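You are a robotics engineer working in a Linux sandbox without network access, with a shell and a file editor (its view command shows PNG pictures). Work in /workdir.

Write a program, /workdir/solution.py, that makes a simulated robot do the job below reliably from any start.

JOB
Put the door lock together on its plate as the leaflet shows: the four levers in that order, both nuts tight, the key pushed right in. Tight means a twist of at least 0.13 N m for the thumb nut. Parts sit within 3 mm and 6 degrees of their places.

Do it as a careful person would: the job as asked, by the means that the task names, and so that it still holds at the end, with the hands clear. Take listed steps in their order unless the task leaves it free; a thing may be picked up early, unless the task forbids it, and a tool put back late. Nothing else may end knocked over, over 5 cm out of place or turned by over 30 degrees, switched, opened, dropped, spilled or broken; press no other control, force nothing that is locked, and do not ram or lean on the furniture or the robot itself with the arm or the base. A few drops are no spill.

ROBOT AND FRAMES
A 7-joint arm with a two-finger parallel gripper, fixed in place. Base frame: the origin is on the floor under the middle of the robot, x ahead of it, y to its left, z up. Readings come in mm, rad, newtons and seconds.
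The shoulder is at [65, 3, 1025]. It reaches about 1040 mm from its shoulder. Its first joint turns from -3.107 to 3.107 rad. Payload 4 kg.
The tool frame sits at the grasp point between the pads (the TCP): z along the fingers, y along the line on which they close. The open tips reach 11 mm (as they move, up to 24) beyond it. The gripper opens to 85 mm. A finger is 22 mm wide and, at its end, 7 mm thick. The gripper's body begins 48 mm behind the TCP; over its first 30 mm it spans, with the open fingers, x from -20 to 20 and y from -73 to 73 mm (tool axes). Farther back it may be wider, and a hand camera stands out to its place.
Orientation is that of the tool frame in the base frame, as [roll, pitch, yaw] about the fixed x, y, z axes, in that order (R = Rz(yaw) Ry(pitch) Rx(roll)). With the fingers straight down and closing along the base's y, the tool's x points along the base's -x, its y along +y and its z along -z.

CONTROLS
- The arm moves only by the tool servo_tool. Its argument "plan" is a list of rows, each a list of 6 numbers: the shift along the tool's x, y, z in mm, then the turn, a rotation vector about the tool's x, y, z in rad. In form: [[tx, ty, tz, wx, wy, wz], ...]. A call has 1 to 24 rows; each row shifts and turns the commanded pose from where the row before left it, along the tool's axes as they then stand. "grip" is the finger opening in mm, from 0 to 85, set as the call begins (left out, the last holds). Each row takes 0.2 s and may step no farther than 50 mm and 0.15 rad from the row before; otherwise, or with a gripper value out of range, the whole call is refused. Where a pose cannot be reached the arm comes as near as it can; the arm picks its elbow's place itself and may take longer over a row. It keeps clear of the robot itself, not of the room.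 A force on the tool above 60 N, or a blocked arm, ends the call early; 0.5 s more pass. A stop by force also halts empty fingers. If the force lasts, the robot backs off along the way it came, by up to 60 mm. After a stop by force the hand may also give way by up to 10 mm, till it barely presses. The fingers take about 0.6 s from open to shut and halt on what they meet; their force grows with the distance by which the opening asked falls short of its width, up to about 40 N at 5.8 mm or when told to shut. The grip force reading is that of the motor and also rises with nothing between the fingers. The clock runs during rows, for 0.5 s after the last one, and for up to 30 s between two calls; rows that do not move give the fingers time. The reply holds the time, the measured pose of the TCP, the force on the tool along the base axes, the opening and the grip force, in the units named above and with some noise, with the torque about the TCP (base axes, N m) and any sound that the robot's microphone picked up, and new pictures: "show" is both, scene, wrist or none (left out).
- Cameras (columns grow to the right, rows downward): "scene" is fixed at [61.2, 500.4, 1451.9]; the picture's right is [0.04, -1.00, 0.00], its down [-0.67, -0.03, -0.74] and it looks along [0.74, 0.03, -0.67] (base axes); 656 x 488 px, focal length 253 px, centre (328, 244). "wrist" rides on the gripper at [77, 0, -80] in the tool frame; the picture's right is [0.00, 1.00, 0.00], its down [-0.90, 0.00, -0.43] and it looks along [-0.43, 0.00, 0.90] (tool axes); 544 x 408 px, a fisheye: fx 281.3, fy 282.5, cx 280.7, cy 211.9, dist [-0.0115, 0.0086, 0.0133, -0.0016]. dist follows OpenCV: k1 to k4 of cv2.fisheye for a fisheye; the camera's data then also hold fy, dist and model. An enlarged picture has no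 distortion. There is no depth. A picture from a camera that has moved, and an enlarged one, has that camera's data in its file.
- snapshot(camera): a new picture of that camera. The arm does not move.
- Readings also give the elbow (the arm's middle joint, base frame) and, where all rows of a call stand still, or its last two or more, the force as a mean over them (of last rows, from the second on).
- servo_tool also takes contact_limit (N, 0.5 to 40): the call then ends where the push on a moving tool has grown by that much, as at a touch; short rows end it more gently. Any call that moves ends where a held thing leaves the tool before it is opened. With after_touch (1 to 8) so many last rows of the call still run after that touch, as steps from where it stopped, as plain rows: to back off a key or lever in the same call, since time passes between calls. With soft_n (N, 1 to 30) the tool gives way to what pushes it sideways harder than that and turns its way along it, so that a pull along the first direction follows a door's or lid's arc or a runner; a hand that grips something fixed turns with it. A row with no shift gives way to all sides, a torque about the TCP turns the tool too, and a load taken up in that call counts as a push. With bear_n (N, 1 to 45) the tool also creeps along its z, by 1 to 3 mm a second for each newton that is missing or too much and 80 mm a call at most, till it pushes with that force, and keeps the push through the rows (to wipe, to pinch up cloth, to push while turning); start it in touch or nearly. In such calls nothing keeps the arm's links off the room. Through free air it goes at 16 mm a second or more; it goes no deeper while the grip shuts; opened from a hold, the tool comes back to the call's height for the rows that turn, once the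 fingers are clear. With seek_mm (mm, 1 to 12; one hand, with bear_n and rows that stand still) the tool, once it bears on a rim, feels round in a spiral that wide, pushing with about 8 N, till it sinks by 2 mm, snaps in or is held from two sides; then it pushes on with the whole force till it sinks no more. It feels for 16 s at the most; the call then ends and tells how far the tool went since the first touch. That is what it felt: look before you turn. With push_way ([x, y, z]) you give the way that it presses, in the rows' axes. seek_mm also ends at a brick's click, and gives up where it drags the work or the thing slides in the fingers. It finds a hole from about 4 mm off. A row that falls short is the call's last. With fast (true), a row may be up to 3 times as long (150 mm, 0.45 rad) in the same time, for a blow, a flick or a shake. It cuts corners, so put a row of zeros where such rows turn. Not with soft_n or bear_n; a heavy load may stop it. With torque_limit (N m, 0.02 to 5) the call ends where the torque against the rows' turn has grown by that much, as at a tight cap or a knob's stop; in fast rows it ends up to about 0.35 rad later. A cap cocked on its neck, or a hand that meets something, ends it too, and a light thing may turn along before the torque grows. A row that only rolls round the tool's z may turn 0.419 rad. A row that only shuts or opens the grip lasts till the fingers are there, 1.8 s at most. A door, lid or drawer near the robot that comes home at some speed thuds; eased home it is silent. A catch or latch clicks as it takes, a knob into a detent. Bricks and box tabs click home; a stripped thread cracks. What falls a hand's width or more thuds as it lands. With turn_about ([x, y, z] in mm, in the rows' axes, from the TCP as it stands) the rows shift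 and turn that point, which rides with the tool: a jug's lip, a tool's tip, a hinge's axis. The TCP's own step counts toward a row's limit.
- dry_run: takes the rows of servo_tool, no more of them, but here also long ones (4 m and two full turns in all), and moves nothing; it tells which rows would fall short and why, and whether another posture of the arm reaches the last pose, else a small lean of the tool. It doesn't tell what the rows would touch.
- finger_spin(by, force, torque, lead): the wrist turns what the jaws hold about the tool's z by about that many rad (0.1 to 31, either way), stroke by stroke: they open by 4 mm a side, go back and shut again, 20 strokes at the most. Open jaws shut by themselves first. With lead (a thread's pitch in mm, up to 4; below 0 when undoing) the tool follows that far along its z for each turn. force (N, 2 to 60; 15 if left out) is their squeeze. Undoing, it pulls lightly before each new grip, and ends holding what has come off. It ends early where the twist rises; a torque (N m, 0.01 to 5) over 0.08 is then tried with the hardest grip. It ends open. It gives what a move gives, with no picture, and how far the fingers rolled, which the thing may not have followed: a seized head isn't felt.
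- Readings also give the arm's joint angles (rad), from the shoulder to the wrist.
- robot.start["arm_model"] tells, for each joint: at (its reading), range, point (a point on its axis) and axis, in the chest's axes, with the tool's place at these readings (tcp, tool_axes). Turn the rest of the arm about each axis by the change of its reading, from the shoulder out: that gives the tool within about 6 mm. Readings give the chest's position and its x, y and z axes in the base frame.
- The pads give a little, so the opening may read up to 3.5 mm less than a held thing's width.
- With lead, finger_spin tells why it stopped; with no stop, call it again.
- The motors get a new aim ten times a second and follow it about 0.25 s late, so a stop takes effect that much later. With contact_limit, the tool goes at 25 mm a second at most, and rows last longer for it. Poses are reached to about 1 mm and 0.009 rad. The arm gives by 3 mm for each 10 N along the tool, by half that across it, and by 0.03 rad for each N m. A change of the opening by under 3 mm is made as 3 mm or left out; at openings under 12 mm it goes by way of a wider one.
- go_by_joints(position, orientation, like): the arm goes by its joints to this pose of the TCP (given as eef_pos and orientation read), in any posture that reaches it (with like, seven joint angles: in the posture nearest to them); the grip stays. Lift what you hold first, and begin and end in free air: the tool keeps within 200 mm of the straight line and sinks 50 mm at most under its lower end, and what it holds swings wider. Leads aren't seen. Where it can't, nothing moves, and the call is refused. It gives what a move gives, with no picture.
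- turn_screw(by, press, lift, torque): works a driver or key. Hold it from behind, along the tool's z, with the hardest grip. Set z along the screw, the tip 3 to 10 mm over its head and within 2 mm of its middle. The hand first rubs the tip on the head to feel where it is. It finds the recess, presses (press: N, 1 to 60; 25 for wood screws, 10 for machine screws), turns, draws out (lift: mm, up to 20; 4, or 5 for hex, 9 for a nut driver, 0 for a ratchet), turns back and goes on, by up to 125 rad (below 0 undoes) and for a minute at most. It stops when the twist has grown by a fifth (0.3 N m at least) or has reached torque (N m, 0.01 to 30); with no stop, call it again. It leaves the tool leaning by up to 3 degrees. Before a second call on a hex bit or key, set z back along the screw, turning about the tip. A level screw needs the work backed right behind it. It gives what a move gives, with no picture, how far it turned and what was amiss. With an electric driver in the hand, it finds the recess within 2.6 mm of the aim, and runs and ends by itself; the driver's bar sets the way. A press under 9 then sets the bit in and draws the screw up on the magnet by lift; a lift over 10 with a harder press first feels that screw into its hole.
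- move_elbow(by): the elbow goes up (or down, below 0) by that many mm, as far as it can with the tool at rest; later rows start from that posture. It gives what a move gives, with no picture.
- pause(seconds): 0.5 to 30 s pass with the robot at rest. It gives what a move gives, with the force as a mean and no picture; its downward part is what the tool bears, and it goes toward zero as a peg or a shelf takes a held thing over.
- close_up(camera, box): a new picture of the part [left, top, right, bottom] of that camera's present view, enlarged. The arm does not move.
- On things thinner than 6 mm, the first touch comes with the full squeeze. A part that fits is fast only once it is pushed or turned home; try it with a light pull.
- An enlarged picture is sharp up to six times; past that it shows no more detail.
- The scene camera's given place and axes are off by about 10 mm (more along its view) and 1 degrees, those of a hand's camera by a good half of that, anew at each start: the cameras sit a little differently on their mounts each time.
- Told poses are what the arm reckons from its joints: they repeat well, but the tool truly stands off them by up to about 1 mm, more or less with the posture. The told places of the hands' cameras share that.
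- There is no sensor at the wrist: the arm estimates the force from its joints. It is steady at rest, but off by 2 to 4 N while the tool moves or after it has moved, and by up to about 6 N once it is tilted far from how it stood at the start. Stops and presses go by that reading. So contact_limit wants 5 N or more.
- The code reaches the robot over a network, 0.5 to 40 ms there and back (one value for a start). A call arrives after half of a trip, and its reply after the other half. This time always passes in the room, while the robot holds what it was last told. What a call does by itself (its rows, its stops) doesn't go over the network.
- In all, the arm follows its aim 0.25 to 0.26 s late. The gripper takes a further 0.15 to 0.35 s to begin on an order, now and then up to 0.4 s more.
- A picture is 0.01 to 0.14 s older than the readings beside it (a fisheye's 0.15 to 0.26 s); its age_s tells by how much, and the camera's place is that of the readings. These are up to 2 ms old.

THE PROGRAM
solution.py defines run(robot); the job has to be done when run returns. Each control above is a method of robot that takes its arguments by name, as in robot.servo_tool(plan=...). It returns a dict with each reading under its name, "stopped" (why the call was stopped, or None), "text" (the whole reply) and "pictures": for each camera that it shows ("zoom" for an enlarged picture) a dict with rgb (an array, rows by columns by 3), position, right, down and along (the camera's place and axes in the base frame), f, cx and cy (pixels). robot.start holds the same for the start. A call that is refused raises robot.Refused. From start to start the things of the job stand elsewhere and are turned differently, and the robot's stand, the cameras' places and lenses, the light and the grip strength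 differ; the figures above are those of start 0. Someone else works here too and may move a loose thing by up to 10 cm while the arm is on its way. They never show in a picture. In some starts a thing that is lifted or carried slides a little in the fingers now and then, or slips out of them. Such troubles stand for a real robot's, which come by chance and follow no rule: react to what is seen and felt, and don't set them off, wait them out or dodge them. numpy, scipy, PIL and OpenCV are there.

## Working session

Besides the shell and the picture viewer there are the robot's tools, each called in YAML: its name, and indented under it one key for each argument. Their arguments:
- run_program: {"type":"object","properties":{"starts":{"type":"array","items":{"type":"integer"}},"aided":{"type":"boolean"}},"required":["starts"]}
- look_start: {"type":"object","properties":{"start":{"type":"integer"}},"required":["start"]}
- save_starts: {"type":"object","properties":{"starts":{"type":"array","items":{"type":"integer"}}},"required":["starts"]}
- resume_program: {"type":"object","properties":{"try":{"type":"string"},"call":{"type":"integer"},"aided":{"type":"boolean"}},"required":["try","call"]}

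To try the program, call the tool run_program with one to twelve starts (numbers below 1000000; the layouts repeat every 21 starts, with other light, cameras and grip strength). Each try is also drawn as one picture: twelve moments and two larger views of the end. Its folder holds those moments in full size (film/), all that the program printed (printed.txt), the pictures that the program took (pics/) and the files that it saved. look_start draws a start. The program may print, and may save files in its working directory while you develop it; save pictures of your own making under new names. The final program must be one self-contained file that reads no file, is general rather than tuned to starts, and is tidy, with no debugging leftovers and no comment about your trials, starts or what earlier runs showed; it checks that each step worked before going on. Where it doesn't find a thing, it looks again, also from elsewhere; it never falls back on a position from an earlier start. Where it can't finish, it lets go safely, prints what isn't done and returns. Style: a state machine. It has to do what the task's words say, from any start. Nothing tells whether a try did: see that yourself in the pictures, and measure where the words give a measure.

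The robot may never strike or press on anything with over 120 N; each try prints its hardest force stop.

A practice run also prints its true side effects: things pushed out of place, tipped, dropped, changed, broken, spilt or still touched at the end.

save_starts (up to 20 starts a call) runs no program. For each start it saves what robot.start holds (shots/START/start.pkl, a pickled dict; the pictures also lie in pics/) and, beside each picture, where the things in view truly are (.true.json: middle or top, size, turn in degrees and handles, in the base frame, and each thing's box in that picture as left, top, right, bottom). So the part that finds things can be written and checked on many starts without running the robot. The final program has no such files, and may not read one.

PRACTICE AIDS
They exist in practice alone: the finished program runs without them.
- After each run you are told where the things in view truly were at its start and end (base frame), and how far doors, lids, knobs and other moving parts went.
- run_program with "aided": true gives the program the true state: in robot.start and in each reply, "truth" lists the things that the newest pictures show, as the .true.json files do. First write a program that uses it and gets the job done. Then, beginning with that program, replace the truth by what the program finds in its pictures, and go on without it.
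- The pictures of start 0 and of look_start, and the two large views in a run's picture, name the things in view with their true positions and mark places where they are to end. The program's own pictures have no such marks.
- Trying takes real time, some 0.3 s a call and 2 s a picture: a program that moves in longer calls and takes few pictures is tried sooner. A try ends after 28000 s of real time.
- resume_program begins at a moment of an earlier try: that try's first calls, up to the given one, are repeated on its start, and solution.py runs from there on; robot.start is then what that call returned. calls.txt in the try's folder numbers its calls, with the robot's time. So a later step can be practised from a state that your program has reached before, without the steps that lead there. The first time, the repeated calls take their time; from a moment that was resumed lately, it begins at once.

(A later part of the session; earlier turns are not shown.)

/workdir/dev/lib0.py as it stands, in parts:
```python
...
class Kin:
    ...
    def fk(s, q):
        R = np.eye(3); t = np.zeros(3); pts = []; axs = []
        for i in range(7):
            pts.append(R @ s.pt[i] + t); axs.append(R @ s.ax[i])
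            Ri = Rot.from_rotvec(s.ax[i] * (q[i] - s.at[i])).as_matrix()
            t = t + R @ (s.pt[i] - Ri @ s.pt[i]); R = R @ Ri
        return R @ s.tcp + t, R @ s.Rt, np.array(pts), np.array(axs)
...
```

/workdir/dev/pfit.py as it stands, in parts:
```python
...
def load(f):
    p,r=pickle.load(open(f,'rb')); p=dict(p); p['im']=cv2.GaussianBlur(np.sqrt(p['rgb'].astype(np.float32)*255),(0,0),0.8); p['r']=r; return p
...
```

View /workdir/dev/t1.png

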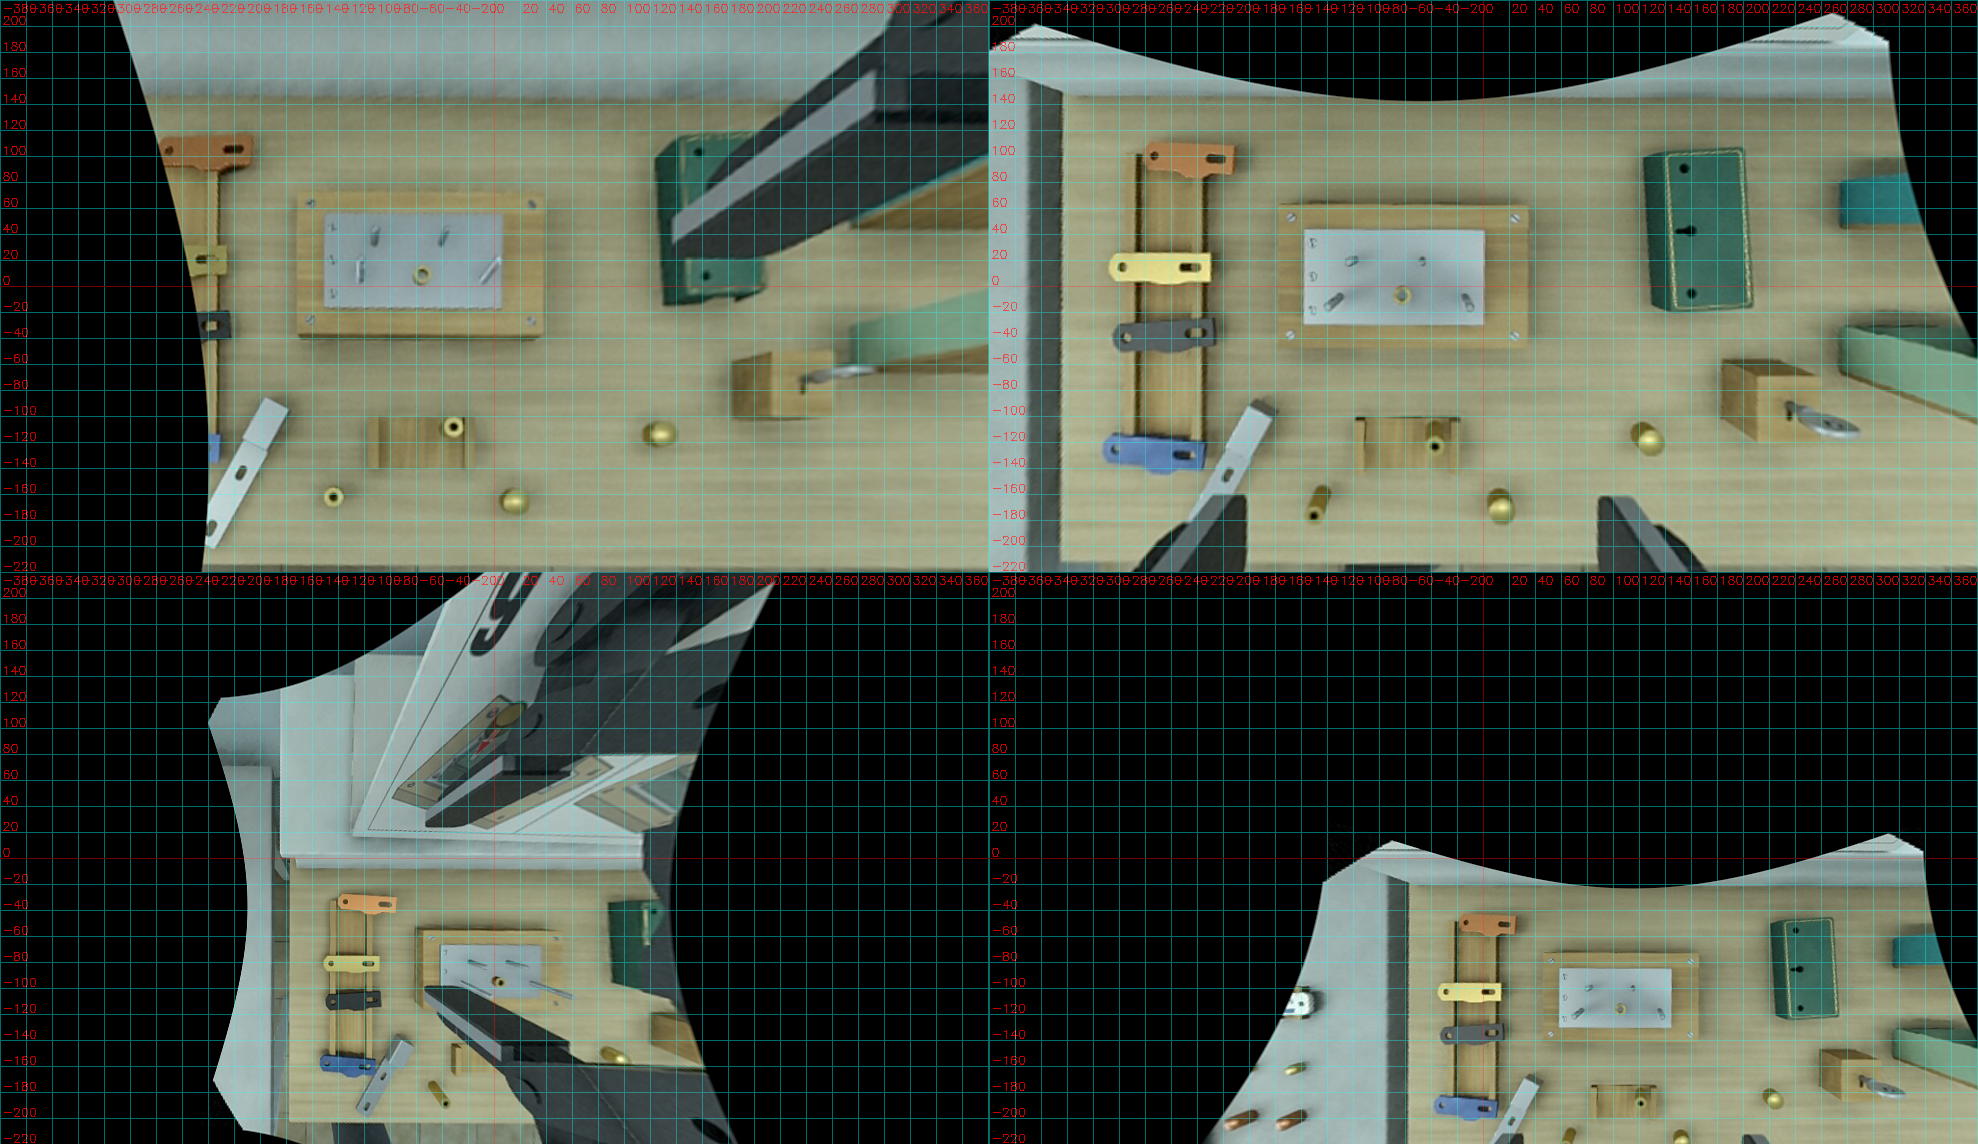

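```bash
mkdir -p /workdir/src; cd /workdir; cat > src/a_geometry.py <<'E'
"""Assembles the lever door lock on its plate, as its leaflet shows.

The hand camera does the measuring.  The program finds the plate, calibrates the camera's mount on it and
then runs a state machine over the leaflet's steps: find the part, pick it up, measure it in the fingers,
line it up, put it in, check it.  Lengths are in mm and poses are 4 x 4 matrices in the base frame.
The lock's frame has its origin on top of the steel plate, x toward the bolt's head and y toward the pins.
"""
import itertools

import cv2
import numpy as np
from scipy.spatial.transform import Rotation

UP = np.array([0.0, 0.0, 1.0])


# ------------------------------------------------------------------------------------------ geometry

def shift(x=0.0, y=0.0, z=0.0):
    pose = np.eye(4)
    pose[:3, 3] = x, y, z
    return pose


def turn(axis, degrees):
    pose = np.eye(4)
    c, s = np.cos(np.radians(degrees)), np.sin(np.radians(degrees))
    i, j = {'x': (1, 2), 'y': (2, 0), 'z': (0, 1)}[axis]
    pose[i, i], pose[i, j], pose[j, i], pose[j, j] = c, -s, s, c
    return pose


def twist(steps):
    """Poses from rows of a shift and a rotation vector."""
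    steps = np.asarray(steps, float)
    poses = np.zeros(steps.shape[:-1] + (4, 4))
    poses[..., :3, :3] = Rotation.from_rotvec(steps[..., 3:]).as_matrix()
    poses[..., :3, 3] = steps[..., :3]
    poses[..., 3, 3] = 1
    return poses


def untwist(pose):
    return np.r_[pose[:3, 3], Rotation.from_matrix(pose[:3, :3]).as_rotvec()]


def inverse(pose):
    out = np.eye(4)
    out[:3, :3] = pose[:3, :3].T
    out[:3, 3] = -pose[:3, :3].T @ pose[:3, 3]
    return out


def carry(pose, points):
    return points @ np.swapaxes(pose[..., :3, :3], -1, -2) + (pose[:3, 3] if pose.ndim == 2 else pose[:, None, :3, 3])


def raised(pose, height):
    return shift(z=height) @ pose


def unit(vectors):
    return vectors / np.maximum(np.linalg.norm(vectors, axis=-1, keepdims=True), 1e-9)


def wrap(degrees):
    return (degrees + 180) % 360 - 180


def angle_between(a, b):
    return np.degrees(np.arccos(np.clip(unit(a) @ unit(b), -1, 1)))


def swing(a, b):
    """The shortest turn that takes direction a to direction b."""
    return twist(np.r_[0, 0, 0, unit(np.cross(a, b)) * np.radians(angle_between(a, b))])


def heading(pose):
    return np.degrees(np.arctan2(pose[1, 0], pose[0, 0]))


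class Boxes:
    """A set of oriented boxes."""

    def __init__(self, centres=(), halves=(), axes=()):
        self.centres = np.reshape(centres, (-1, 3)).astype(float)
        self.halves = np.reshape(halves, (-1, 3)).astype(float)
        self.axes = np.reshape(axes, (-1, 3, 3)).astype(float)

    @staticmethod
    def of(*spans):
        """From rows of x from, x to, y from, y to, z from, z to."""
        spans = np.reshape(spans, (-1, 3, 2))
        return Boxes(spans.mean(2), np.abs(np.diff(spans, axis=2)) / 2, [np.eye(3)] * len(spans))

    @staticmethod
    def post(x, y, radius, bottom, top):
        """An upright cylinder, as an octagon."""
        slab = Boxes.of((-radius, radius, -0.41 * radius, 0.41 * radius, bottom, top))
        return sum((slab.at(shift(x, y) @ turn('z', a)) for a in (0, 45, 90, 135)), Boxes())

    def __add__(self, other):
        return Boxes(np.r_[self.centres, other.centres], np.r_[self.halves, other.halves], np.r_[self.axes, other.axes])

    def at(self, pose):
        return Boxes(carry(pose, self.centres), self.halves, pose[:3, :3] @ self.axes)

    def grown(self, by):
        return Boxes(self.centres, np.maximum(self.halves + by, 0.01), self.axes)

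    def corners(self):
        signs = np.array(list(itertools.product((-1, 1), repeat=3)))
        return (self.centres[:, None] + (signs * self.halves[:, None]) @ self.axes.swapaxes(1, 2)).reshape(-1, 3)

    def gap(self, other, enough=25.0):
        """A lower bound of the distance to the other boxes; below zero where they overlap."""
        if not len(self.centres) or not len(other.centres):
            return enough
        offset = np.einsum('ijk,jkl->ijl', self.centres[:, None] - other.centres, other.axes)
        rough = np.linalg.norm(np.maximum(np.abs(offset) - other.halves, 0), axis=2)
        i, j = np.nonzero(rough - np.linalg.norm(self.halves, axis=1)[:, None] < enough)
        if not len(i):
            return enough
        mine, theirs = self.axes[i].swapaxes(1, 2), other.axes[j].swapaxes(1, 2)
        ways = unit(np.concatenate([mine, theirs, np.cross(mine[:, :, None], theirs[:, None]).reshape(-1, 9, 3)], 1))
        gaps = (np.abs(ways @ (self.centres[i] - other.centres[j])[..., None])
                - np.abs(ways @ self.axes[i]) @ self.halves[i][..., None]
                - np.abs(ways @ other.axes[j]) @ other.halves[j][..., None])[..., 0]
        gaps[np.linalg.norm(ways, axis=2) < 0.5] = -np.inf
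        return min(enough, gaps.max(1).min())

    def hide(self, eye, points):
        """Which points lie behind a box, seen from the eye."""
        start = np.einsum('jk,jkl->jl', eye - self.centres, self.axes)
        way = np.einsum('ik,jkl->ijl', points - eye, self.axes)
        way[np.abs(way) < 1e-9] = 1e-9
        a, b = (-self.halves - start) / way, (self.halves - start) / way
        enter, leave = np.minimum(a, b).max(2), np.maximum(a, b).min(2)
        return ((enter < leave) & (enter < 1) & (leave > 0)).any(1)


E
cat > src/b_models.py <<'E'
# -------------------------------------------------------------------------------- shapes of the things

def arc(x, y, radius, start=0, stop=360):
    angles = np.radians(np.linspace(start, stop, max(3, int(abs(stop - start) / 15)) + 1))
    return np.c_[x + radius * np.cos(angles), y + radius * np.sin(angles)]


def circle(x, y, radius):
    return arc(x, y, radius)[:-1]


def slot(left, right, radius):
    return np.r_[arc(right, 0, radius, -90, 90), arc(left, 0, radius, 90, 270)]


def rounded(left, right, half, radius):
    x, y = (right - radius, left + radius), half - radius
    return np.r_[arc(x[0], y, radius, 0, 90), arc(x[1], y, radius, 90, 180),
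                 arc(x[1], -y, radius, 180, 270), arc(x[0], -y, radius, 270, 360)]


def along(outline, spacing):
    """Evenly spaced points of a closed outline, and its direction at each."""
    outline = np.asarray(outline, float)
    sides = np.roll(outline, -1, 0) - outline
    ends = np.r_[0, np.cumsum(np.linalg.norm(sides, axis=1))]
    count = max(12, int(ends[-1] / spacing))
    places = (np.arange(count) + 0.5) * ends[-1] / count
    i = np.searchsorted(ends, places) - 1
    return outline[i] + unit(sides[i]) * (places - ends[i])[:, None], unit(sides[i])


class Shape:
    """The edges of a thing, for finding its pose in pictures, and boxes that stand for its body."""

    def __init__(self, boxes):
        self.boxes = boxes
        self.points, self.tangents, self.faces, self.sides, self.others = (np.zeros((0, 3)) for _ in range(5))
        self.rods = []

    def rim(self, outline, z, other_z, hole=False, spacing=1.5, pose=np.eye(4), keep=None):
        """The edge at height z of a wall that follows a counter-clockwise outline and ends at other_z."""
        flat, way = along(outline, spacing)
        if keep:
            flat, way = flat[keep(*flat.T)], way[keep(*flat.T)]
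        count, rotation = len(flat), pose[:3, :3].T
        side = np.c_[way[:, 1], -way[:, 0], np.zeros(count)] * (-1 if hole else 1)
        self.points = np.r_[self.points, carry(pose, np.c_[flat, np.full(count, z)])]
        self.others = np.r_[self.others, carry(pose, np.c_[flat, np.full(count, other_z)])]
        self.tangents = np.r_[self.tangents, np.c_[way, np.zeros(count)] @ rotation]
        self.faces = np.r_[self.faces, np.tile(UP * np.sign(z - other_z), (count, 1)) @ rotation]
        self.sides = np.r_[self.sides, side @ rotation]
        return self

    def wall(self, outline, bottom, top, **options):
        return self.rim(outline, top, bottom, **options).rim(outline, bottom, top, **options)

    def rod(self, x, y, radius, bottom, top, spacing=1.5):
        """An upright cylinder, whose outline depends on where it is seen from."""
        self.rods.append((np.array([x, y]), radius, np.arange(bottom + spacing / 2, top, spacing)))
        return self

    def edges(self, eye):
        """Points, directions and outward normals of the edges that show from the eye, and which are outlines."""
        view = unit(eye - self.points)
        face, side = (view * self.faces).sum(1), (view * self.sides).sum(1)
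        outline = (face > 0) != (side > 0)
        crease = (face > 0.1) & (side * np.linalg.norm(self.others - self.points, axis=1) > 0.9)
        shown = outline | crease
        outward = np.where((face > 0)[:, None], self.sides, self.faces)
        out = [(self.points[shown], self.tangents[shown], outward[shown], outline[shown])]
        for centre, radius, heights in self.rods:
            toward = eye[:2] - centre
            if np.linalg.norm(toward) < max(2 * radius, 0.2 * abs(eye[2] - heights.mean())):
                continue
            middle, spread = np.arctan2(toward[1], toward[0]), np.arccos(radius / np.linalg.norm(toward))
            for angle in (middle - spread, middle + spread):
                normals = np.tile([np.cos(angle), np.sin(angle), 0], (len(heights), 1))
                points = np.c_[centre + radius * normals[:, :2], heights]
                out.append((points, np.tile(UP, (len(heights), 1)), normals, np.ones(len(heights), bool)))
        return [np.concatenate(column) for column in zip(*out)]


BENCH = -23.0
PINS = ((-34.0, 12.5, 3.0, 1.8), (14.0, 12.5, 2.5, 1.25))
STUDS = ((-44.0, -14.0), (44.0, -14.0))
BUSH = (0.0, -12.0)
PIN_TOP, STUD_TOP = 20.7, 34.3


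def plate_shape():
    boxes = Boxes.of((-88, 88, -50.5, 50.5, BENCH, -2.5), (-70, 58, -34, 34, -2.5, 0)) + Boxes.post(*BUSH, 6.2, 0, 5.3)
    shape = Shape(boxes).wall([(-69.9, -33.7), (57.8, -33.7), (57.8, 33.7), (-69.9, 33.7)], -2.5, 0, spacing=2.5)
    shape.rim(circle(*BUSH, 6.15), 5.3, 0).rim(circle(*BUSH, 3.8), 5.3, 0, hole=True)
    for x, y, radius, tip, top in [pin + (PIN_TOP,) for pin in PINS] + [stud + (3, 1.95, STUD_TOP) for stud in STUDS]:
        shape.rim(circle(x, y, tip), top, top - 30).rod(x, y, radius, 2, top - 3, 3)
        shape.boxes += Boxes.of((x - radius, x + radius, y - radius, y + radius, 0, top))
    for x, y in itertools.product((-80, 80), (-42, 42)):
        shape.rim(circle(x, y, 3), -1.9, -2.5)
    return shape


def furniture():
    """What stands round the plate, in the lock's frame: bench, sill, leaflets, racks, key block and dresser."""
    rails = [(x - 4, x + 4, -125, 95, BENCH, BENCH + 8) for x in (-205, -155)]
    rails += [(x - 4, x + 4, -150, -110, BENCH, BENCH + 8) for x in (-34, 38)]
    floors = [(-209, -151, -125, 95, BENCH, BENCH + 2), (-38, 42, -150, -110, BENCH, BENCH + 2)]
    fixed = [(-900, 1200, -228, 140, BENCH - 40, BENCH), (-280, 1200, 134, 400, BENCH, 87), (-280, 1200, 118, 400, 68, 87)]
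    others = [(243, 287, -110, -66, BENCH, BENCH + 30), (327, 700, -77, 77, BENCH, BENCH + 90)]
    leaflets = Boxes.of((-220, 900, 0, 60, 0, 330)).at(shift(0, 122, 87) @ turn('x', -24))
    return Boxes.of(*rails, *floors, *fixed, *others) + leaflets


def finger_reach(opening):
    """How far the fingertips stand beyond the TCP."""
    return np.sqrt(57.1 ** 2 - (opening / 2 - 6.2) ** 2) - 33.1


def fingers(opening, least=None):
    """The fingers at this opening, or all the room that they sweep down to the least opening."""
    least = opening if least is None else least
    inner, outer, tip, root = least / 2, opening / 2, finger_reach(least), finger_reach(opening)
    one = Boxes.of((-11, 11, inner, outer + 7, root - 38, tip), (-8, 8, outer + 7, outer + 13, root - 42, tip - 7),
                   (-19.5, 19.5, inner, outer + 31, root - 58, tip - 39),
                   (-20, 20, 6 + inner / 2, 54 + outer / 2, -62, root - 58), (-20, 20, 0, 66 + outer / 4, -97, -62))
    return one + one.at(turn('z', 180))


WRIST = (Boxes.of((-19, 19, -25, 25, -65, -51), (-57, -30, -18, 18, -125, -87), (38, 101, -13, 13, -128, -86),
                  (38, 82, -50, 50, -177, -142), (-48, 48, -60, 60, -360, -255)) + Boxes.post(0, 0, 39, -260, -103))
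PLATE = plate_shape()


E
cat > src/c_vision.py <<'E'
# -------------------------------------------------------------------------------------------- seeing

class Picture:
    """A picture of the hand camera, with the tool's pose and the fingers' opening at that moment."""

    def __init__(self, data, tool, opening, mount):
        self.data, self.tool, self.opening, self.mount = data, tool, opening, mount
        self.rgb = np.ascontiguousarray(data['rgb'])
        self.size = np.array(self.rgb.shape[1::-1])
        self.image = cv2.GaussianBlur(np.sqrt(self.rgb.astype(np.float32) * 255), (0, 0), 0.8)
        self.hand = (fingers(opening).grown(0.8) + WRIST.part(slice(0, 1))).at(tool)

    @property
    def camera(self):
        return self.tool @ self.mount

    def project(self, points, camera=None):
        """Pixels of points in the base frame."""
        camera = self.camera if camera is None else camera
        local = (points - camera[:3, 3]) @ camera[:3, :3]
        data = self.data
        if data.get('model') == 'fisheye':
            radius = np.maximum(np.hypot(local[..., 0], local[..., 1]), 1e-9)
            angle = np.minimum(np.arctan2(radius, local[..., 2]), 1.6)
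            scale = angle * np.polyval(np.r_[np.array(data['dist'])[::-1], 1], angle ** 2) / radius
        else:
            scale = 1 / np.maximum(local[..., 2], 1.0)
        return local[..., :2] * scale[..., None] * (data['f'], data.get('fy', data['f'])) + (data['cx'], data['cy'])

    def inside(self, pixels, border=3):
        within = ((pixels > border) & (pixels < self.size - 1 - border)).all(-1)
        if self.data.get('model') == 'fisheye':
            within &= np.linalg.norm(pixels - (self.data['cx'], self.data['cy']), axis=-1) < 1.05 * self.data['f']
        return within

    def shows(self, points, blockers=Boxes()):
        return self.inside(self.project(points)) & ~(self.hand + blockers).hide(self.camera[:3, 3], points)

    def pixels_per_mm(self, point):
        return self.data['f'] / np.linalg.norm(point - self.camera[:3, 3])

    def edges_of(self, shape, pose, blockers):
        """The shape's edges that should show here, in the shape's own frame."""
        eye = carry(inverse(pose), self.camera[:3, 3])
        points, tangents, outward, outline = shape.edges(eye)
        shown = self.shows(carry(pose, points), blockers) & ~shape.boxes.grown(-0.7).hide(eye, points + 0.5 * outward)
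        return points[shown], tangents[shown], outward[shown], outline[shown]

    def normals(self, points, tangents):
        pixels = self.project(points)
        way = unit(self.project(points + 0.1 * tangents) - pixels)
        return pixels, np.stack([-way[..., 1], way[..., 0]], -1)

    def nearest_edges(self, pixels, normals, span):
        """How far along each normal the clearest edge lies, and whether there is one."""
        steps = np.arange(-span - 1, span + 1.01, 0.5)
        profile = sample(self.image, pixels[:, None] + steps[:, None] * normals[:, None])
        slope = np.linalg.norm(profile[:, 2:] - profile[:, :-2], axis=2)
        peaks = (slope[:, 1:-1] >= slope[:, :-2]) & (slope[:, 1:-1] >= slope[:, 2:])
        best = (peaks * np.sqrt(slope[:, 1:-1]) * (1 - 0.6 * (steps[2:-2] / (span + 1)) ** 2)).argmax(1)
        rows = np.arange(len(pixels))
        before, peak, after = (slope[rows, best + k] for k in range(3))
        offset = steps[best + 2] + 0.25 * np.clip((before - after) / np.minimum(before - 2 * peak + after, -1e-6), -2, 2)
        return offset, peaks[rows, best] & (peak > 3.0)


def sample(image, pixels):
    pixels = pixels.astype(np.float32)
    return cv2.remap(image, pixels[..., 0], pixels[..., 1], cv2.INTER_LINEAR, borderMode=cv2.BORDER_REPLICATE)


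def fit_edges(shape, pictures, poses_at, prior, spans, blockers=Boxes()):
    """Moves a shape until its edges lie on those of the pictures.

    poses_at(x) gives the shape's pose and the camera's mount for the unknowns x, which are expected within
    prior of zero.  Returns x, the share of the edges that were found in place, and how many were looked for.
    """
    x, share, count = np.zeros(len(prior)), 0.0, 0
    for span in spans:
        pose, mount = poses_at(x)
        matches = []
        for picture in pictures:
            picture.mount = mount
            points, tangents, _, outline = picture.edges_of(shape, pose, blockers)
            if len(points):
                scale = picture.pixels_per_mm(pose[:3, 3])
                pixels, normals = picture.normals(carry(pose, points), tangents @ pose[:3, :3].T)
                offset, found = picture.nearest_edges(pixels, normals, max(1.5, span * scale))
                weight = found * np.where(outline, 1.0, 0.5)
                matches.append((picture, points, pixels + offset[:, None] * normals, normals / scale, weight, outline))
        if not matches:
            return x, 0.0, 0

        def misses(x):
            pose, mount = poses_at(x)
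            return np.concatenate([((picture.project(carry(pose, points), picture.tool @ mount) - targets) * normals).sum(1)
                                   for picture, points, targets, normals, _, _ in matches])

        weight = np.concatenate([match[4] for match in matches])
        miss = misses(x)
        slopes = np.stack([(misses(x + step) - miss) / 1e-3 for step in np.diag(prior * 1e-3)], 1)
        step = np.zeros(len(x))
        for _ in range(6):
            trust = weight / (1 + ((miss + slopes @ step) / max(0.12, span / 4)) ** 2) / 0.4 ** 2
            step = -np.linalg.solve(slopes.T @ (slopes * trust[:, None]) + np.eye(len(x)), slopes.T @ (miss * trust) + x / prior)
        x = x + step * prior
        outline = np.concatenate([match[5] for match in matches])
        close = (np.abs(miss + slopes @ step) < max(0.3, span / 2)) & (weight > 0)
        share, count = (close & outline).sum() / max(1, outline.sum()), int(outline.sum())
    return x, share, count


def fit_pose(shape, pictures, pose, prior, spans=(2.5, 1.5, 1.0, 0.6, 0.5), blockers=Boxes()):
    """The shape's pose near the given one; prior holds the expected errors in mm and degrees, in its own frame."""
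    mount = pictures[0].mount
    prior = np.r_[prior[:3], np.radians(prior[3:])]
    x, share, count = fit_edges(shape, pictures, lambda x: (pose @ twist(x), mount), prior, spans, blockers)
    return pose @ twist(x), share if count >= 20 else 0.0


class TopView:
    """A picture laid flat on a level plane: frame is the plane's pose, area its x and y ranges."""

    def __init__(self, picture, frame, area, scale, blockers=Boxes()):
        self.frame, self.area, self.scale, self.eye = frame, area, scale, picture.camera[:3, 3]
        x, y = np.meshgrid(np.arange(area[0], area[1], 1 / scale), np.arange(area[2], area[3], 1 / scale))
        points = carry(frame, np.stack([x, y, 0 * x], -1))
        self.rgb = sample(picture.rgb, picture.project(points)).astype(np.float32)
        sparse = points[::4, ::4]
        shown = picture.shows(sparse.reshape(-1, 3), blockers + picture.hand.grown(1.5)).reshape(sparse.shape[:2])
        self.valid = np.repeat(np.repeat(shown, 4, 0), 4, 1)[:x.shape[0], :x.shape[1]].astype(np.float32)

    def stamp(self, outlines, degrees, size, grow=0.0):
        """A mask of the first outline less the others, turned about its origin."""
        masks = []
        for outline in outlines:
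            points = np.asarray(outline) @ turn('z', degrees)[:2, :2].T * self.scale + size
            masks.append(cv2.fillPoly(np.zeros((2 * size + 1,) * 2, np.uint8), [np.round(points * 16).astype(np.int32)], 1, shift=4))
        mask = masks[0] * (sum(masks[1:]) == 0)
        disc = cv2.getStructuringElement(cv2.MORPH_ELLIPSE, (2 * int(round(abs(grow) * self.scale)) + 1,) * 2)
        return (cv2.dilate if grow > 0 else cv2.erode)(mask.astype(np.uint8), disc).astype(np.float32)

    def mean_under(self, values, mask):
        """The mean of the values under the mask at each place, and the share of the mask that is in view."""
        seen = cv2.filter2D(self.valid, -1, mask, borderType=cv2.BORDER_CONSTANT)
        total = cv2.filter2D(values * self.valid, -1, mask, borderType=cv2.BORDER_CONSTANT)
        return total / np.maximum(seen, 1), seen / mask.sum()

    def peaks(self, scores, angles, least, apart, most):
        """The best places of a score map, as (score, pose)."""
        found, scores = [], scores.copy()
        while len(found) < most and scores.max() > least:
            row, column = np.unravel_index(scores.argmax(), scores.shape)
            place = shift(self.area[0] + column / self.scale, self.area[2] + row / self.scale)
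            found.append((float(scores[row, column]), self.frame @ place @ turn('z', angles[row, column])))
            cv2.circle(scores, (int(column), int(row)), int(apart * self.scale), -1, -1)
        return found


def plate_candidates(picture, height):
    """Places where a grey rectangle of the plate's size lies within a wooden frame, the likeliest first."""
    view = TopView(picture, shift(z=height), (-500, 950, -950, 950), 0.4)
    grey = np.clip(np.log((view.rgb[..., 2] + 4) / (view.rgb[..., 0] + 4)), -1, 0.4)
    steel, board = [rounded(-64, 64, 34, 1)], [rounded(-82, 82, 50, 1), rounded(-67, 67, 37, 1)]
    scores, angles = np.full(grey.shape, -1, np.float32), np.zeros(grey.shape)
    for degrees in range(0, 180, 6):
        score, seen = 0, 1
        for sign, mask in ((1, view.stamp(steel, degrees, 42, -3)), (-1, view.stamp(board, degrees, 42))):
            mean, share = view.mean_under(grey, mask)
            score = score + sign * mean - np.sqrt(np.maximum(view.mean_under(grey ** 2, mask)[0] - mean ** 2, 0))
            seen = np.minimum(seen, share)
        better = (score > scores) & (seen > 0.6)
        scores[better], angles[better] = score[better], degrees
    return view.peaks(scores, angles, 0.15, 80, 3)


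E
sed -i 's/^    def grown(self, by):/    def part(self, which):\n        return Boxes(self.centres[which], self.halves[which], self.axes[which])\n\n    def grown(self, by):/' src/a_geometry.py
cat > src/e_arm.py <<'E'
# ------------------------------------------------------------------------------------------- the arm

DOWN = turn('x', 180)
STILL = [0.0] * 6


class Trouble(Exception):
    """A step did not go as planned."""


class Arm:
    """Moves the tool, takes pictures, and knows which poses the arm reaches with its elbow up."""

    def __init__(self, robot):
        self.robot = robot
        self.note(robot.start)
        data = robot.start['pictures']['wrist']
        camera = shift(*data['position'])
        camera[:3, :3] = Rotation.from_matrix(np.c_[data['right'], data['down'], data['along']]).as_matrix()
        self.told_mount = self.mount = inverse(self.pose) @ camera
        self.lens = data
        model = robot.start['arm_model']
        points = np.array(model['point']) + robot.start['chest position']
        self.shoulder = np.r_[points[0, :2], points[1, 2]]
        self.upper, self.fore = np.linalg.norm(points[3] - points[1]), np.linalg.norm(points[5] - points[3])
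        self.hand = np.linalg.norm(np.array(model['tcp']) + robot.start['chest position'] - points[5])
        self.limits = np.array(model['range'])

    def note(self, reply):
        self.reply = reply
        self.pose = shift(*reply['eef_pos'])
        self.pose[:3, :3] = Rotation.from_euler('xyz', reply['orientation']).as_matrix()
        self.opening = float(np.clip(reply['grip_width'], 0, 85))
        return reply

    def joints_for(self, pose):
        """Joint angles with the elbow up, or None where the pose is out of comfortable reach."""
        wrist = pose[:3, 3] - self.hand * pose[:3, 2] - self.shoulder
        distance = np.linalg.norm(wrist)
        bend = (distance ** 2 - self.upper ** 2 - self.fore ** 2) / (2 * self.upper * self.fore)
        if not np.cos(self.limits[3, 1] - 0.1) < bend < np.cos(0.36):
            return None
        elbow, base = np.arccos(bend), np.arctan2(wrist[1], wrist[0])
        lean = np.arccos(wrist[2] / distance) - np.arctan2(self.fore * np.sin(elbow), self.upper + self.fore * bend)
        rest = (turn('y', -np.degrees(lean + elbow)) @ turn('z', -np.degrees(base)) @ pose @ turn('z', 180))[:3, :3]
        joints = np.array([base, lean, 0, elbow, -np.arctan2(rest[1, 2], rest[0, 2]), np.arccos(np.clip(rest[2, 2], -1, 1)),
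                           -np.arctan2(rest[2, 1], -rest[2, 0])])
        within = (joints > self.limits[:, 0] + 0.06).all() and (joints < self.limits[:, 1] - 0.06).all()
        return joints if within and abs(joints[4]) < 1.5 and joints[5] > 0.25 else None

    def bearing(self, point):
        return np.degrees(np.arctan2(*(point - self.shoulder)[1::-1]))

    def line(self, start, goal, step=20.0):
        """Poses on the straight way; the tool turns the way round that its last joint allows."""
        leans, yaws = [], []
        for pose in (start, goal):
            lean = swing(-UP, pose[:3, 2])
            side = self.bearing(pose[:3, 3] - self.hand * pose[:3, 2])
            leans.append(untwist(lean))
            yaws.append(side + wrap(heading(inverse(lean) @ pose) - side))
        count = int(np.ceil(max(np.linalg.norm(goal[:3, 3] - start[:3, 3]) / step, 1,
                                (np.linalg.norm(leans[1] - leans[0]) + np.radians(abs(yaws[1] - yaws[0]))) / 0.13)))
        return [shift(*(start[:3, 3] * (1 - t) + goal[:3, 3] * t)) @ twist(leans[0] * (1 - t) + leans[1] * t)
                @ turn('z', yaws[0] * (1 - t) + yaws[1] * t) @ DOWN for t in np.arange(1, count + 1) / count]

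    def follow(self, poses, **options):
        """Runs through the poses and comes to rest; says whether something stopped the arm."""
        rows = [untwist(inverse(a) @ b).tolist() for a, b in zip([self.pose] + poses, poses)]
        rows += [] if 'contact_limit' in options else [STILL]
        for first in range(0, len(rows), 24):
            if self.note(self.robot.servo_tool(plan=rows[first:first + 24], **options))['stopped']:
                return True
        return False

    def move(self, goal, step=20.0, **options):
        return self.follow(self.line(self.pose, goal, step), **options)

    def settle(self, goal, tolerance=0.3):
        """Takes out what is left between the tool and its goal."""
        for _ in range(4):
            error = untwist(inverse(self.pose) @ goal)
            if np.linalg.norm(error[:3]) < tolerance and np.linalg.norm(error[3:]) < 0.005:
                return
            if self.move(goal):
                raise Trouble('the arm was stopped')

    def grip(self, opening):
        self.note(self.robot.servo_tool(plan=[STILL] * 4, grip=float(opening)))

    def jump(self, goal):
        """Goes by the joints into the elbow-up posture at this pose."""
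        angles = Rotation.from_matrix(goal[:3, :3]).as_euler('xyz')
        self.note(self.robot.go_by_joints(position=goal[:3, 3].tolist(), orientation=angles.tolist(),
                                          like=self.joints_for(goal).tolist()))

    def raise_elbow(self):
        if abs(self.reply['joint angles'][2]) > 0.3:
            self.note(self.robot.move_elbow(by=120))

    def picture(self, data):
        camera = shift(*data['position'])
        camera[:3, :3] = Rotation.from_matrix(np.c_[data['right'], data['down'], data['along']]).as_matrix()
        return Picture(data, camera @ inverse(self.told_mount), self.opening, self.mount)

    def snapshot(self):
        return self.picture(self.robot.snapshot(camera='wrist')['pictures']['wrist'])

    def close_up(self, points):
        """An enlarged picture of the room that these points span."""
        lens = Picture(self.lens, self.pose, self.opening, self.mount)
        pixels = np.clip(lens.project(points), 0, lens.size)
        half = min(max(np.ptp(pixels, axis=0).max() / 2 + 4, lens.size[0] / 12), 165)
        middle = (pixels.min(0) + pixels.max(0)) / 2
        box = np.r_[np.clip(middle - half, 0, lens.size - 40), np.clip(middle + half, 40, lens.size)]
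        return self.picture(self.robot.close_up(camera='wrist', box=[int(side) for side in box])['pictures']['zoom'])


E
cat > dev/lib.py <<'E'
import glob, pickle, sys, json, os
for _f in sorted(glob.glob('/workdir/src/[a-z]_*.py')): exec(compile(open(_f).read(), _f, 'exec'))
np.set_printoptions(precision=2, suppress=True, linewidth=170)
class Fake:
    def __init__(s, n): s.start = pickle.load(open(f'/workdir/shots/{n}/start.pkl', 'rb'))
def tile(ims, cols, out='/workdir/dev/t1.png'):
    W=max(i.shape[1] for i in ims); H=max(i.shape[0] for i in ims)
    ims=[cv2.copyMakeBorder(i,0,H-i.shape[0],0,W-i.shape[1],cv2.BORDER_CONSTANT) for i in ims]
    while len(ims)%cols: ims.append(np.zeros_like(ims[0]))
    cv2.imwrite(out,np.vstack([np.hstack(ims[i:i+cols]) for i in range(0,len(ims),cols)]))
def overlay(pic, items=(), text='', gamma=1.0):
    im=(255*(pic.rgb[:,:,::-1]/255.)**gamma).astype(np.uint8).copy()
    for it in items:
        shape,pose=it[:2]; col=it[2] if len(it)>2 else (0,0,255)
        pts,_,_,o=pic.edges_of(shape,pose,Boxes())
        for q,k in zip(pic.project(carry(pose,pts)),o): cv2.circle(im,(int(q[0]*16),int(q[1]*16)),14,col if k else (255,255,0),-1,cv2.LINE_AA,4)
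    cv2.putText(im,text,(4,16),0,.5,(255,255,255),1,cv2.LINE_AA)
    return im
E
cat > dev/t_ik.py <<'E'
exec(open('/workdir/dev/lib.py').read())
import time
ns={}; exec(open('/workdir/dev/lib0.py').read(),ns)
a=Arm(Fake(0)); k=ns['Kin'](a.robot.start); print(a.upper,a.fore,a.hand,a.shoulder,a.mount)
for yaw,tx,ty in ((135,0,0),(-45,10,20),(45,-20,10),(200,0,15)):
    P=shift(500,300,850)@turn('z',yaw)@DOWN@turn('x',tx)@turn('y',ty); q=a.joints_for(P); t,R,_,_=k.fk(q); print(q,t,np.abs(R-P[:3,:3]).max())
for s in range(20):
    a=Arm(Fake(s)); p=a.picture(a.lens); t=time.time(); c=plate_candidates(p,763)
    print(s,[(round(sc,2),P[:2,3].round(),round(heading(P))) for sc,P in c],round(time.time()-t,1))
E
python3 dev/t_ik.py
```

```text
420.8566264180713 314.4647993019251 309.50059773771034 [  60.1    0.  1024.6] [[ -0.    -0.9   -0.43  75.8 ]
 [  1.     0.    -0.     0.11]
 [  0.    -0.43   0.9  -80.4 ]
 [  0.     0.     0.     1.  ]]
[ 0.6   0.72  0.    1.47 -0.    0.95  1.76] [499.08 301.12 850.03] 0.00012297034380814864
[ 0.8   0.64  0.    1.72  0.57  0.69 -2.05] [498.88 300.8  849.92] 0.00011781543275057871
[ 0.8   0.64  0.    1.73  0.58  0.67 -0.42] [498.86 300.82 849.91] 0.00012450107430050927
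[ 0.57  0.89  0.    1.13 -0.06  1.37  2.94] [499.13 301.13 850.06] 0.00017792577639796914
0 [(0.49, array([502., 408.]), 132), (0.38, array([922.,   2.]), 138), (0.19, array([670., 272.]), 54)] 3.5
1 [(0.6, array([498., 492.]), 138), (0.41, array([645., 352.]), 162), (0.2, array([838., 142.]), 132)] 3.6
2 [] 3.5
3 [(0.54, array([568., 418.]), 132), (0.18, array([718., 310.]), 18), (0.16, array([292., 198.]), 72)] 3.6
4 [(0.58, array([495., 432.]), 138), (0.21, array([930., 210.]), 138)] 3.6
5 [(0.49, array([ 412., -492.]), 42)] 3.4
6 [(0.51, array([358., 490.]), 138)] 3.1
7 [(0.53, array([472., 525.]), 132)] 3.1
8 [(0.49, array([562., 422.]), 132), (0.29, array([690., 345.]), 30)] 3.1
9 [(0.52, array([430., 562.]), 132), (0.39, array([855., 140.]), 138), (0.36, array([830., 358.]), 132)] 3.2
10 [(0.52, array([490., 418.]), 132), (0.19, array([662., 285.]), 72)] 3.3
11 [(0.62, array([495., 425.]), 138)] 3.3
12 [(0.56, array([502., 425.]), 132), (0.36, array([625., 312.]), 42)] 3.2
13 [(0.56, array([462., 388.]), 138), (0.4, array([632., 278.]), 6), (0.22, array([885., -38.]), 138)] 3.3
14 [(0.53, array([535., 465.]), 132), (0.25, array([658., 390.]), 66)] 3.3
15 [(0.52, array([695.,  40.]), 90), (0.23, array([545., -12.]), 162)] 3.3
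16 [(0.56, array([502., 418.]), 132), (0.31, array([645., 320.]), 42), (0.29, array([928., -20.]), 138)] 3.4
17 [(0.61, array([468., 388.]), 138), (0.38, array([685., 260.]), 126), (0.16, array([905., 128.]), 138)] 3.4
18 [(0.53, array([455., 392.]), 138), (0.36, array([860., 180.]), 132), (0.34, array([888., -38.]), 138)] 3.4
19 [(0.58, array([468., 525.]), 132), (0.28, array([610., 372.]), 162), (0.26, array([898.,  88.]), 132)] 3.3
```

```bash
cd /workdir; cat > src/g_job.py <<'E'
class Job:
    def __init__(self, robot):
        self.robot, self.arm = robot, Arm(robot)
        self.lock = None
        self.fixed = Boxes()

    def obstacles(self):
        return self.fixed

    def clearance(self, pose, body, obstacles):
        return -np.inf if self.arm.joints_for(pose) is None else body.at(pose).gap(obstacles)

    def hand(self):
        return fingers(self.arm.opening) + WRIST

    def route(self, goal, body, obstacles, margin=8.0):
        """The shortest of a few ways to the goal that keeps clear of everything, as its corner poses."""
        arm, start = self.arm, self.arm.pose
        ends = [(pose, min(margin, body.at(pose).gap(obstacles) - 0.5)) for pose in (start, goal)]
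        known = {}

        def clear(a, b):
            if (id(a), id(b)) not in known:
                known[id(a), id(b)] = all(
                    self.clearance(pose, body, obstacles)
                    >= min([margin] + [least + 0.15 * np.linalg.norm(pose[:3, 3] - end[:3, 3]) for end, least in ends])
                    for pose in arm.line(a, b, 12.0)[::-1])
            return known[id(a), id(b)]

        def exits(pose):
            out = [pose] + [raised(pose, height) for height in (20, 40, 65, 95, 130)]
            out += [pose @ shift(z=-back) for back in (30, 60, 100, 150)]
            home = unit((arm.shoulder - pose[:3, 3]) * (1, 1, 0))
            return out + [shift(*(home * back)) @ raised(pose, height) for back, height in ((60, 30), (100, 80), (150, 150))]

        ways = [[start, a, b, goal] for a, b in itertools.product(exits(start), exits(goal))]
        ways.sort(key=lambda way: np.linalg.norm(np.diff([pose[:3, 3] for pose in way], axis=0), axis=1).sum())
        for way in ways:
            legs = [(a, b) for a, b in zip(way, way[1:]) if a is not b]
            if all(clear(a, b) for a, b in legs[:1] + legs[:0:-1]):
                return [b for _, b in legs]
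        raise Trouble('no free way')

    def travel(self, goal):
        self.arm.raise_elbow()
        way = [self.arm.pose] + self.route(goal, self.hand(), self.obstacles())
        if self.arm.follow([pose for a, b in zip(way, way[1:]) for pose in self.arm.line(a, b, 30.0)]):
            raise Trouble('the arm was stopped')

    def viewpoint(self, target, yaw, distance, slant=15.0, lean=(0.0, 0.0)):
        """A tool pose from which the camera sees the target, leaning away from the robot as far as it has to.

        yaw and lean turn the tool in the lock's frame; slant is the angle between the line of sight and the fingers.
        """
        body, obstacles = self.hand(), self.obstacles()
        for outward in (0, 7, 14, 21, 28, 35):
            pose = turn('z', heading(self.lock)) @ turn('x', lean[0] + outward) @ turn('y', lean[1]) @ turn('z', yaw) @ DOWN
            sight = (pose @ turn('y', -slant))[:3, 2]
            pose[:3, 3] = target - distance * sight - pose[:3, :3] @ self.arm.mount[:3, 3]
            if self.clearance(pose, body, obstacles) > 12:
                return pose
        return None

    def lookout(self, bearing):
        return shift(*self.arm.shoulder) @ turn('z', bearing) @ shift(340, 0, 20) @ turn('y', -40) @ DOWN

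    def find_plate(self):
        arm = self.arm
        first = arm.bearing(arm.pose[:3, 3])
        arm.jump(self.lookout(first))
        for bearing in (0, 45, -45, 90, -90):
            arm.move(self.lookout(first + bearing), 30)
            picture = arm.snapshot()
            for score, pose in plate_candidates(picture, 763):
                if pose[:3, 1] @ (pose[:3, 3] - arm.shoulder) < 0:
                    pose = pose @ turn('z', 180)
                print('candidate', score, pose[:3, 3], heading(pose))
                self.lock = pose @ shift(x=6)
                self.fixed = (furniture() + PLATE.boxes).at(self.lock)
                return

    def calibrate(self):
        arm = self.arm
        pictures = []
        board = carry(self.lock, Boxes.of((-88, 88, -50, 50, 0, 10)).corners())
        for yaw, distance, slant, lean in ((90, 260, 5, (10, 0)), (180, 200, 20, (0, 0)), (180, 200, 5, (0, -15)), (130, 220, 15, (22, 0)),
                                           (0, 200, 5, (0, 15)), (0, 200, 20, (0, 0))):
            pose = self.viewpoint(self.lock[:3, 3], yaw, distance, slant, lean)
            print('view', yaw, None if pose is None else angle_between(pose[:3, 2], -UP))
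            if pose is not None:
                self.travel(pose)
                pictures.append(arm.close_up(board))
        return pictures

    def survey(self):
        pictures = []
        for x in (300, 140, -20, -180):
            target = carry(self.lock, np.array([x, -50, BENCH]))
            pose = self.viewpoint(target, 0, 290, 10)
            print('survey', x, None if pose is None else angle_between(pose[:3, 2], -UP))
            if pose is not None:
                self.travel(pose)
                pictures.append(self.arm.snapshot())
        return pictures


def run(robot):
    import pickle
    job = Job(robot)
    job.find_plate()
    out = dict(lock=job.lock, told=job.arm.told_mount)
    out['cal'] = [(p.data, p.tool, p.opening) for p in job.calibrate()]
    out['survey'] = [(p.data, p.tool, p.opening) for p in job.survey()]
    pickle.dump(out, open('data.pkl', 'wb'))
    print(job.arm.reply['joint angles'])
E
cat src/[a-z]_*.py > solution.py
```

```text
(no output)
```

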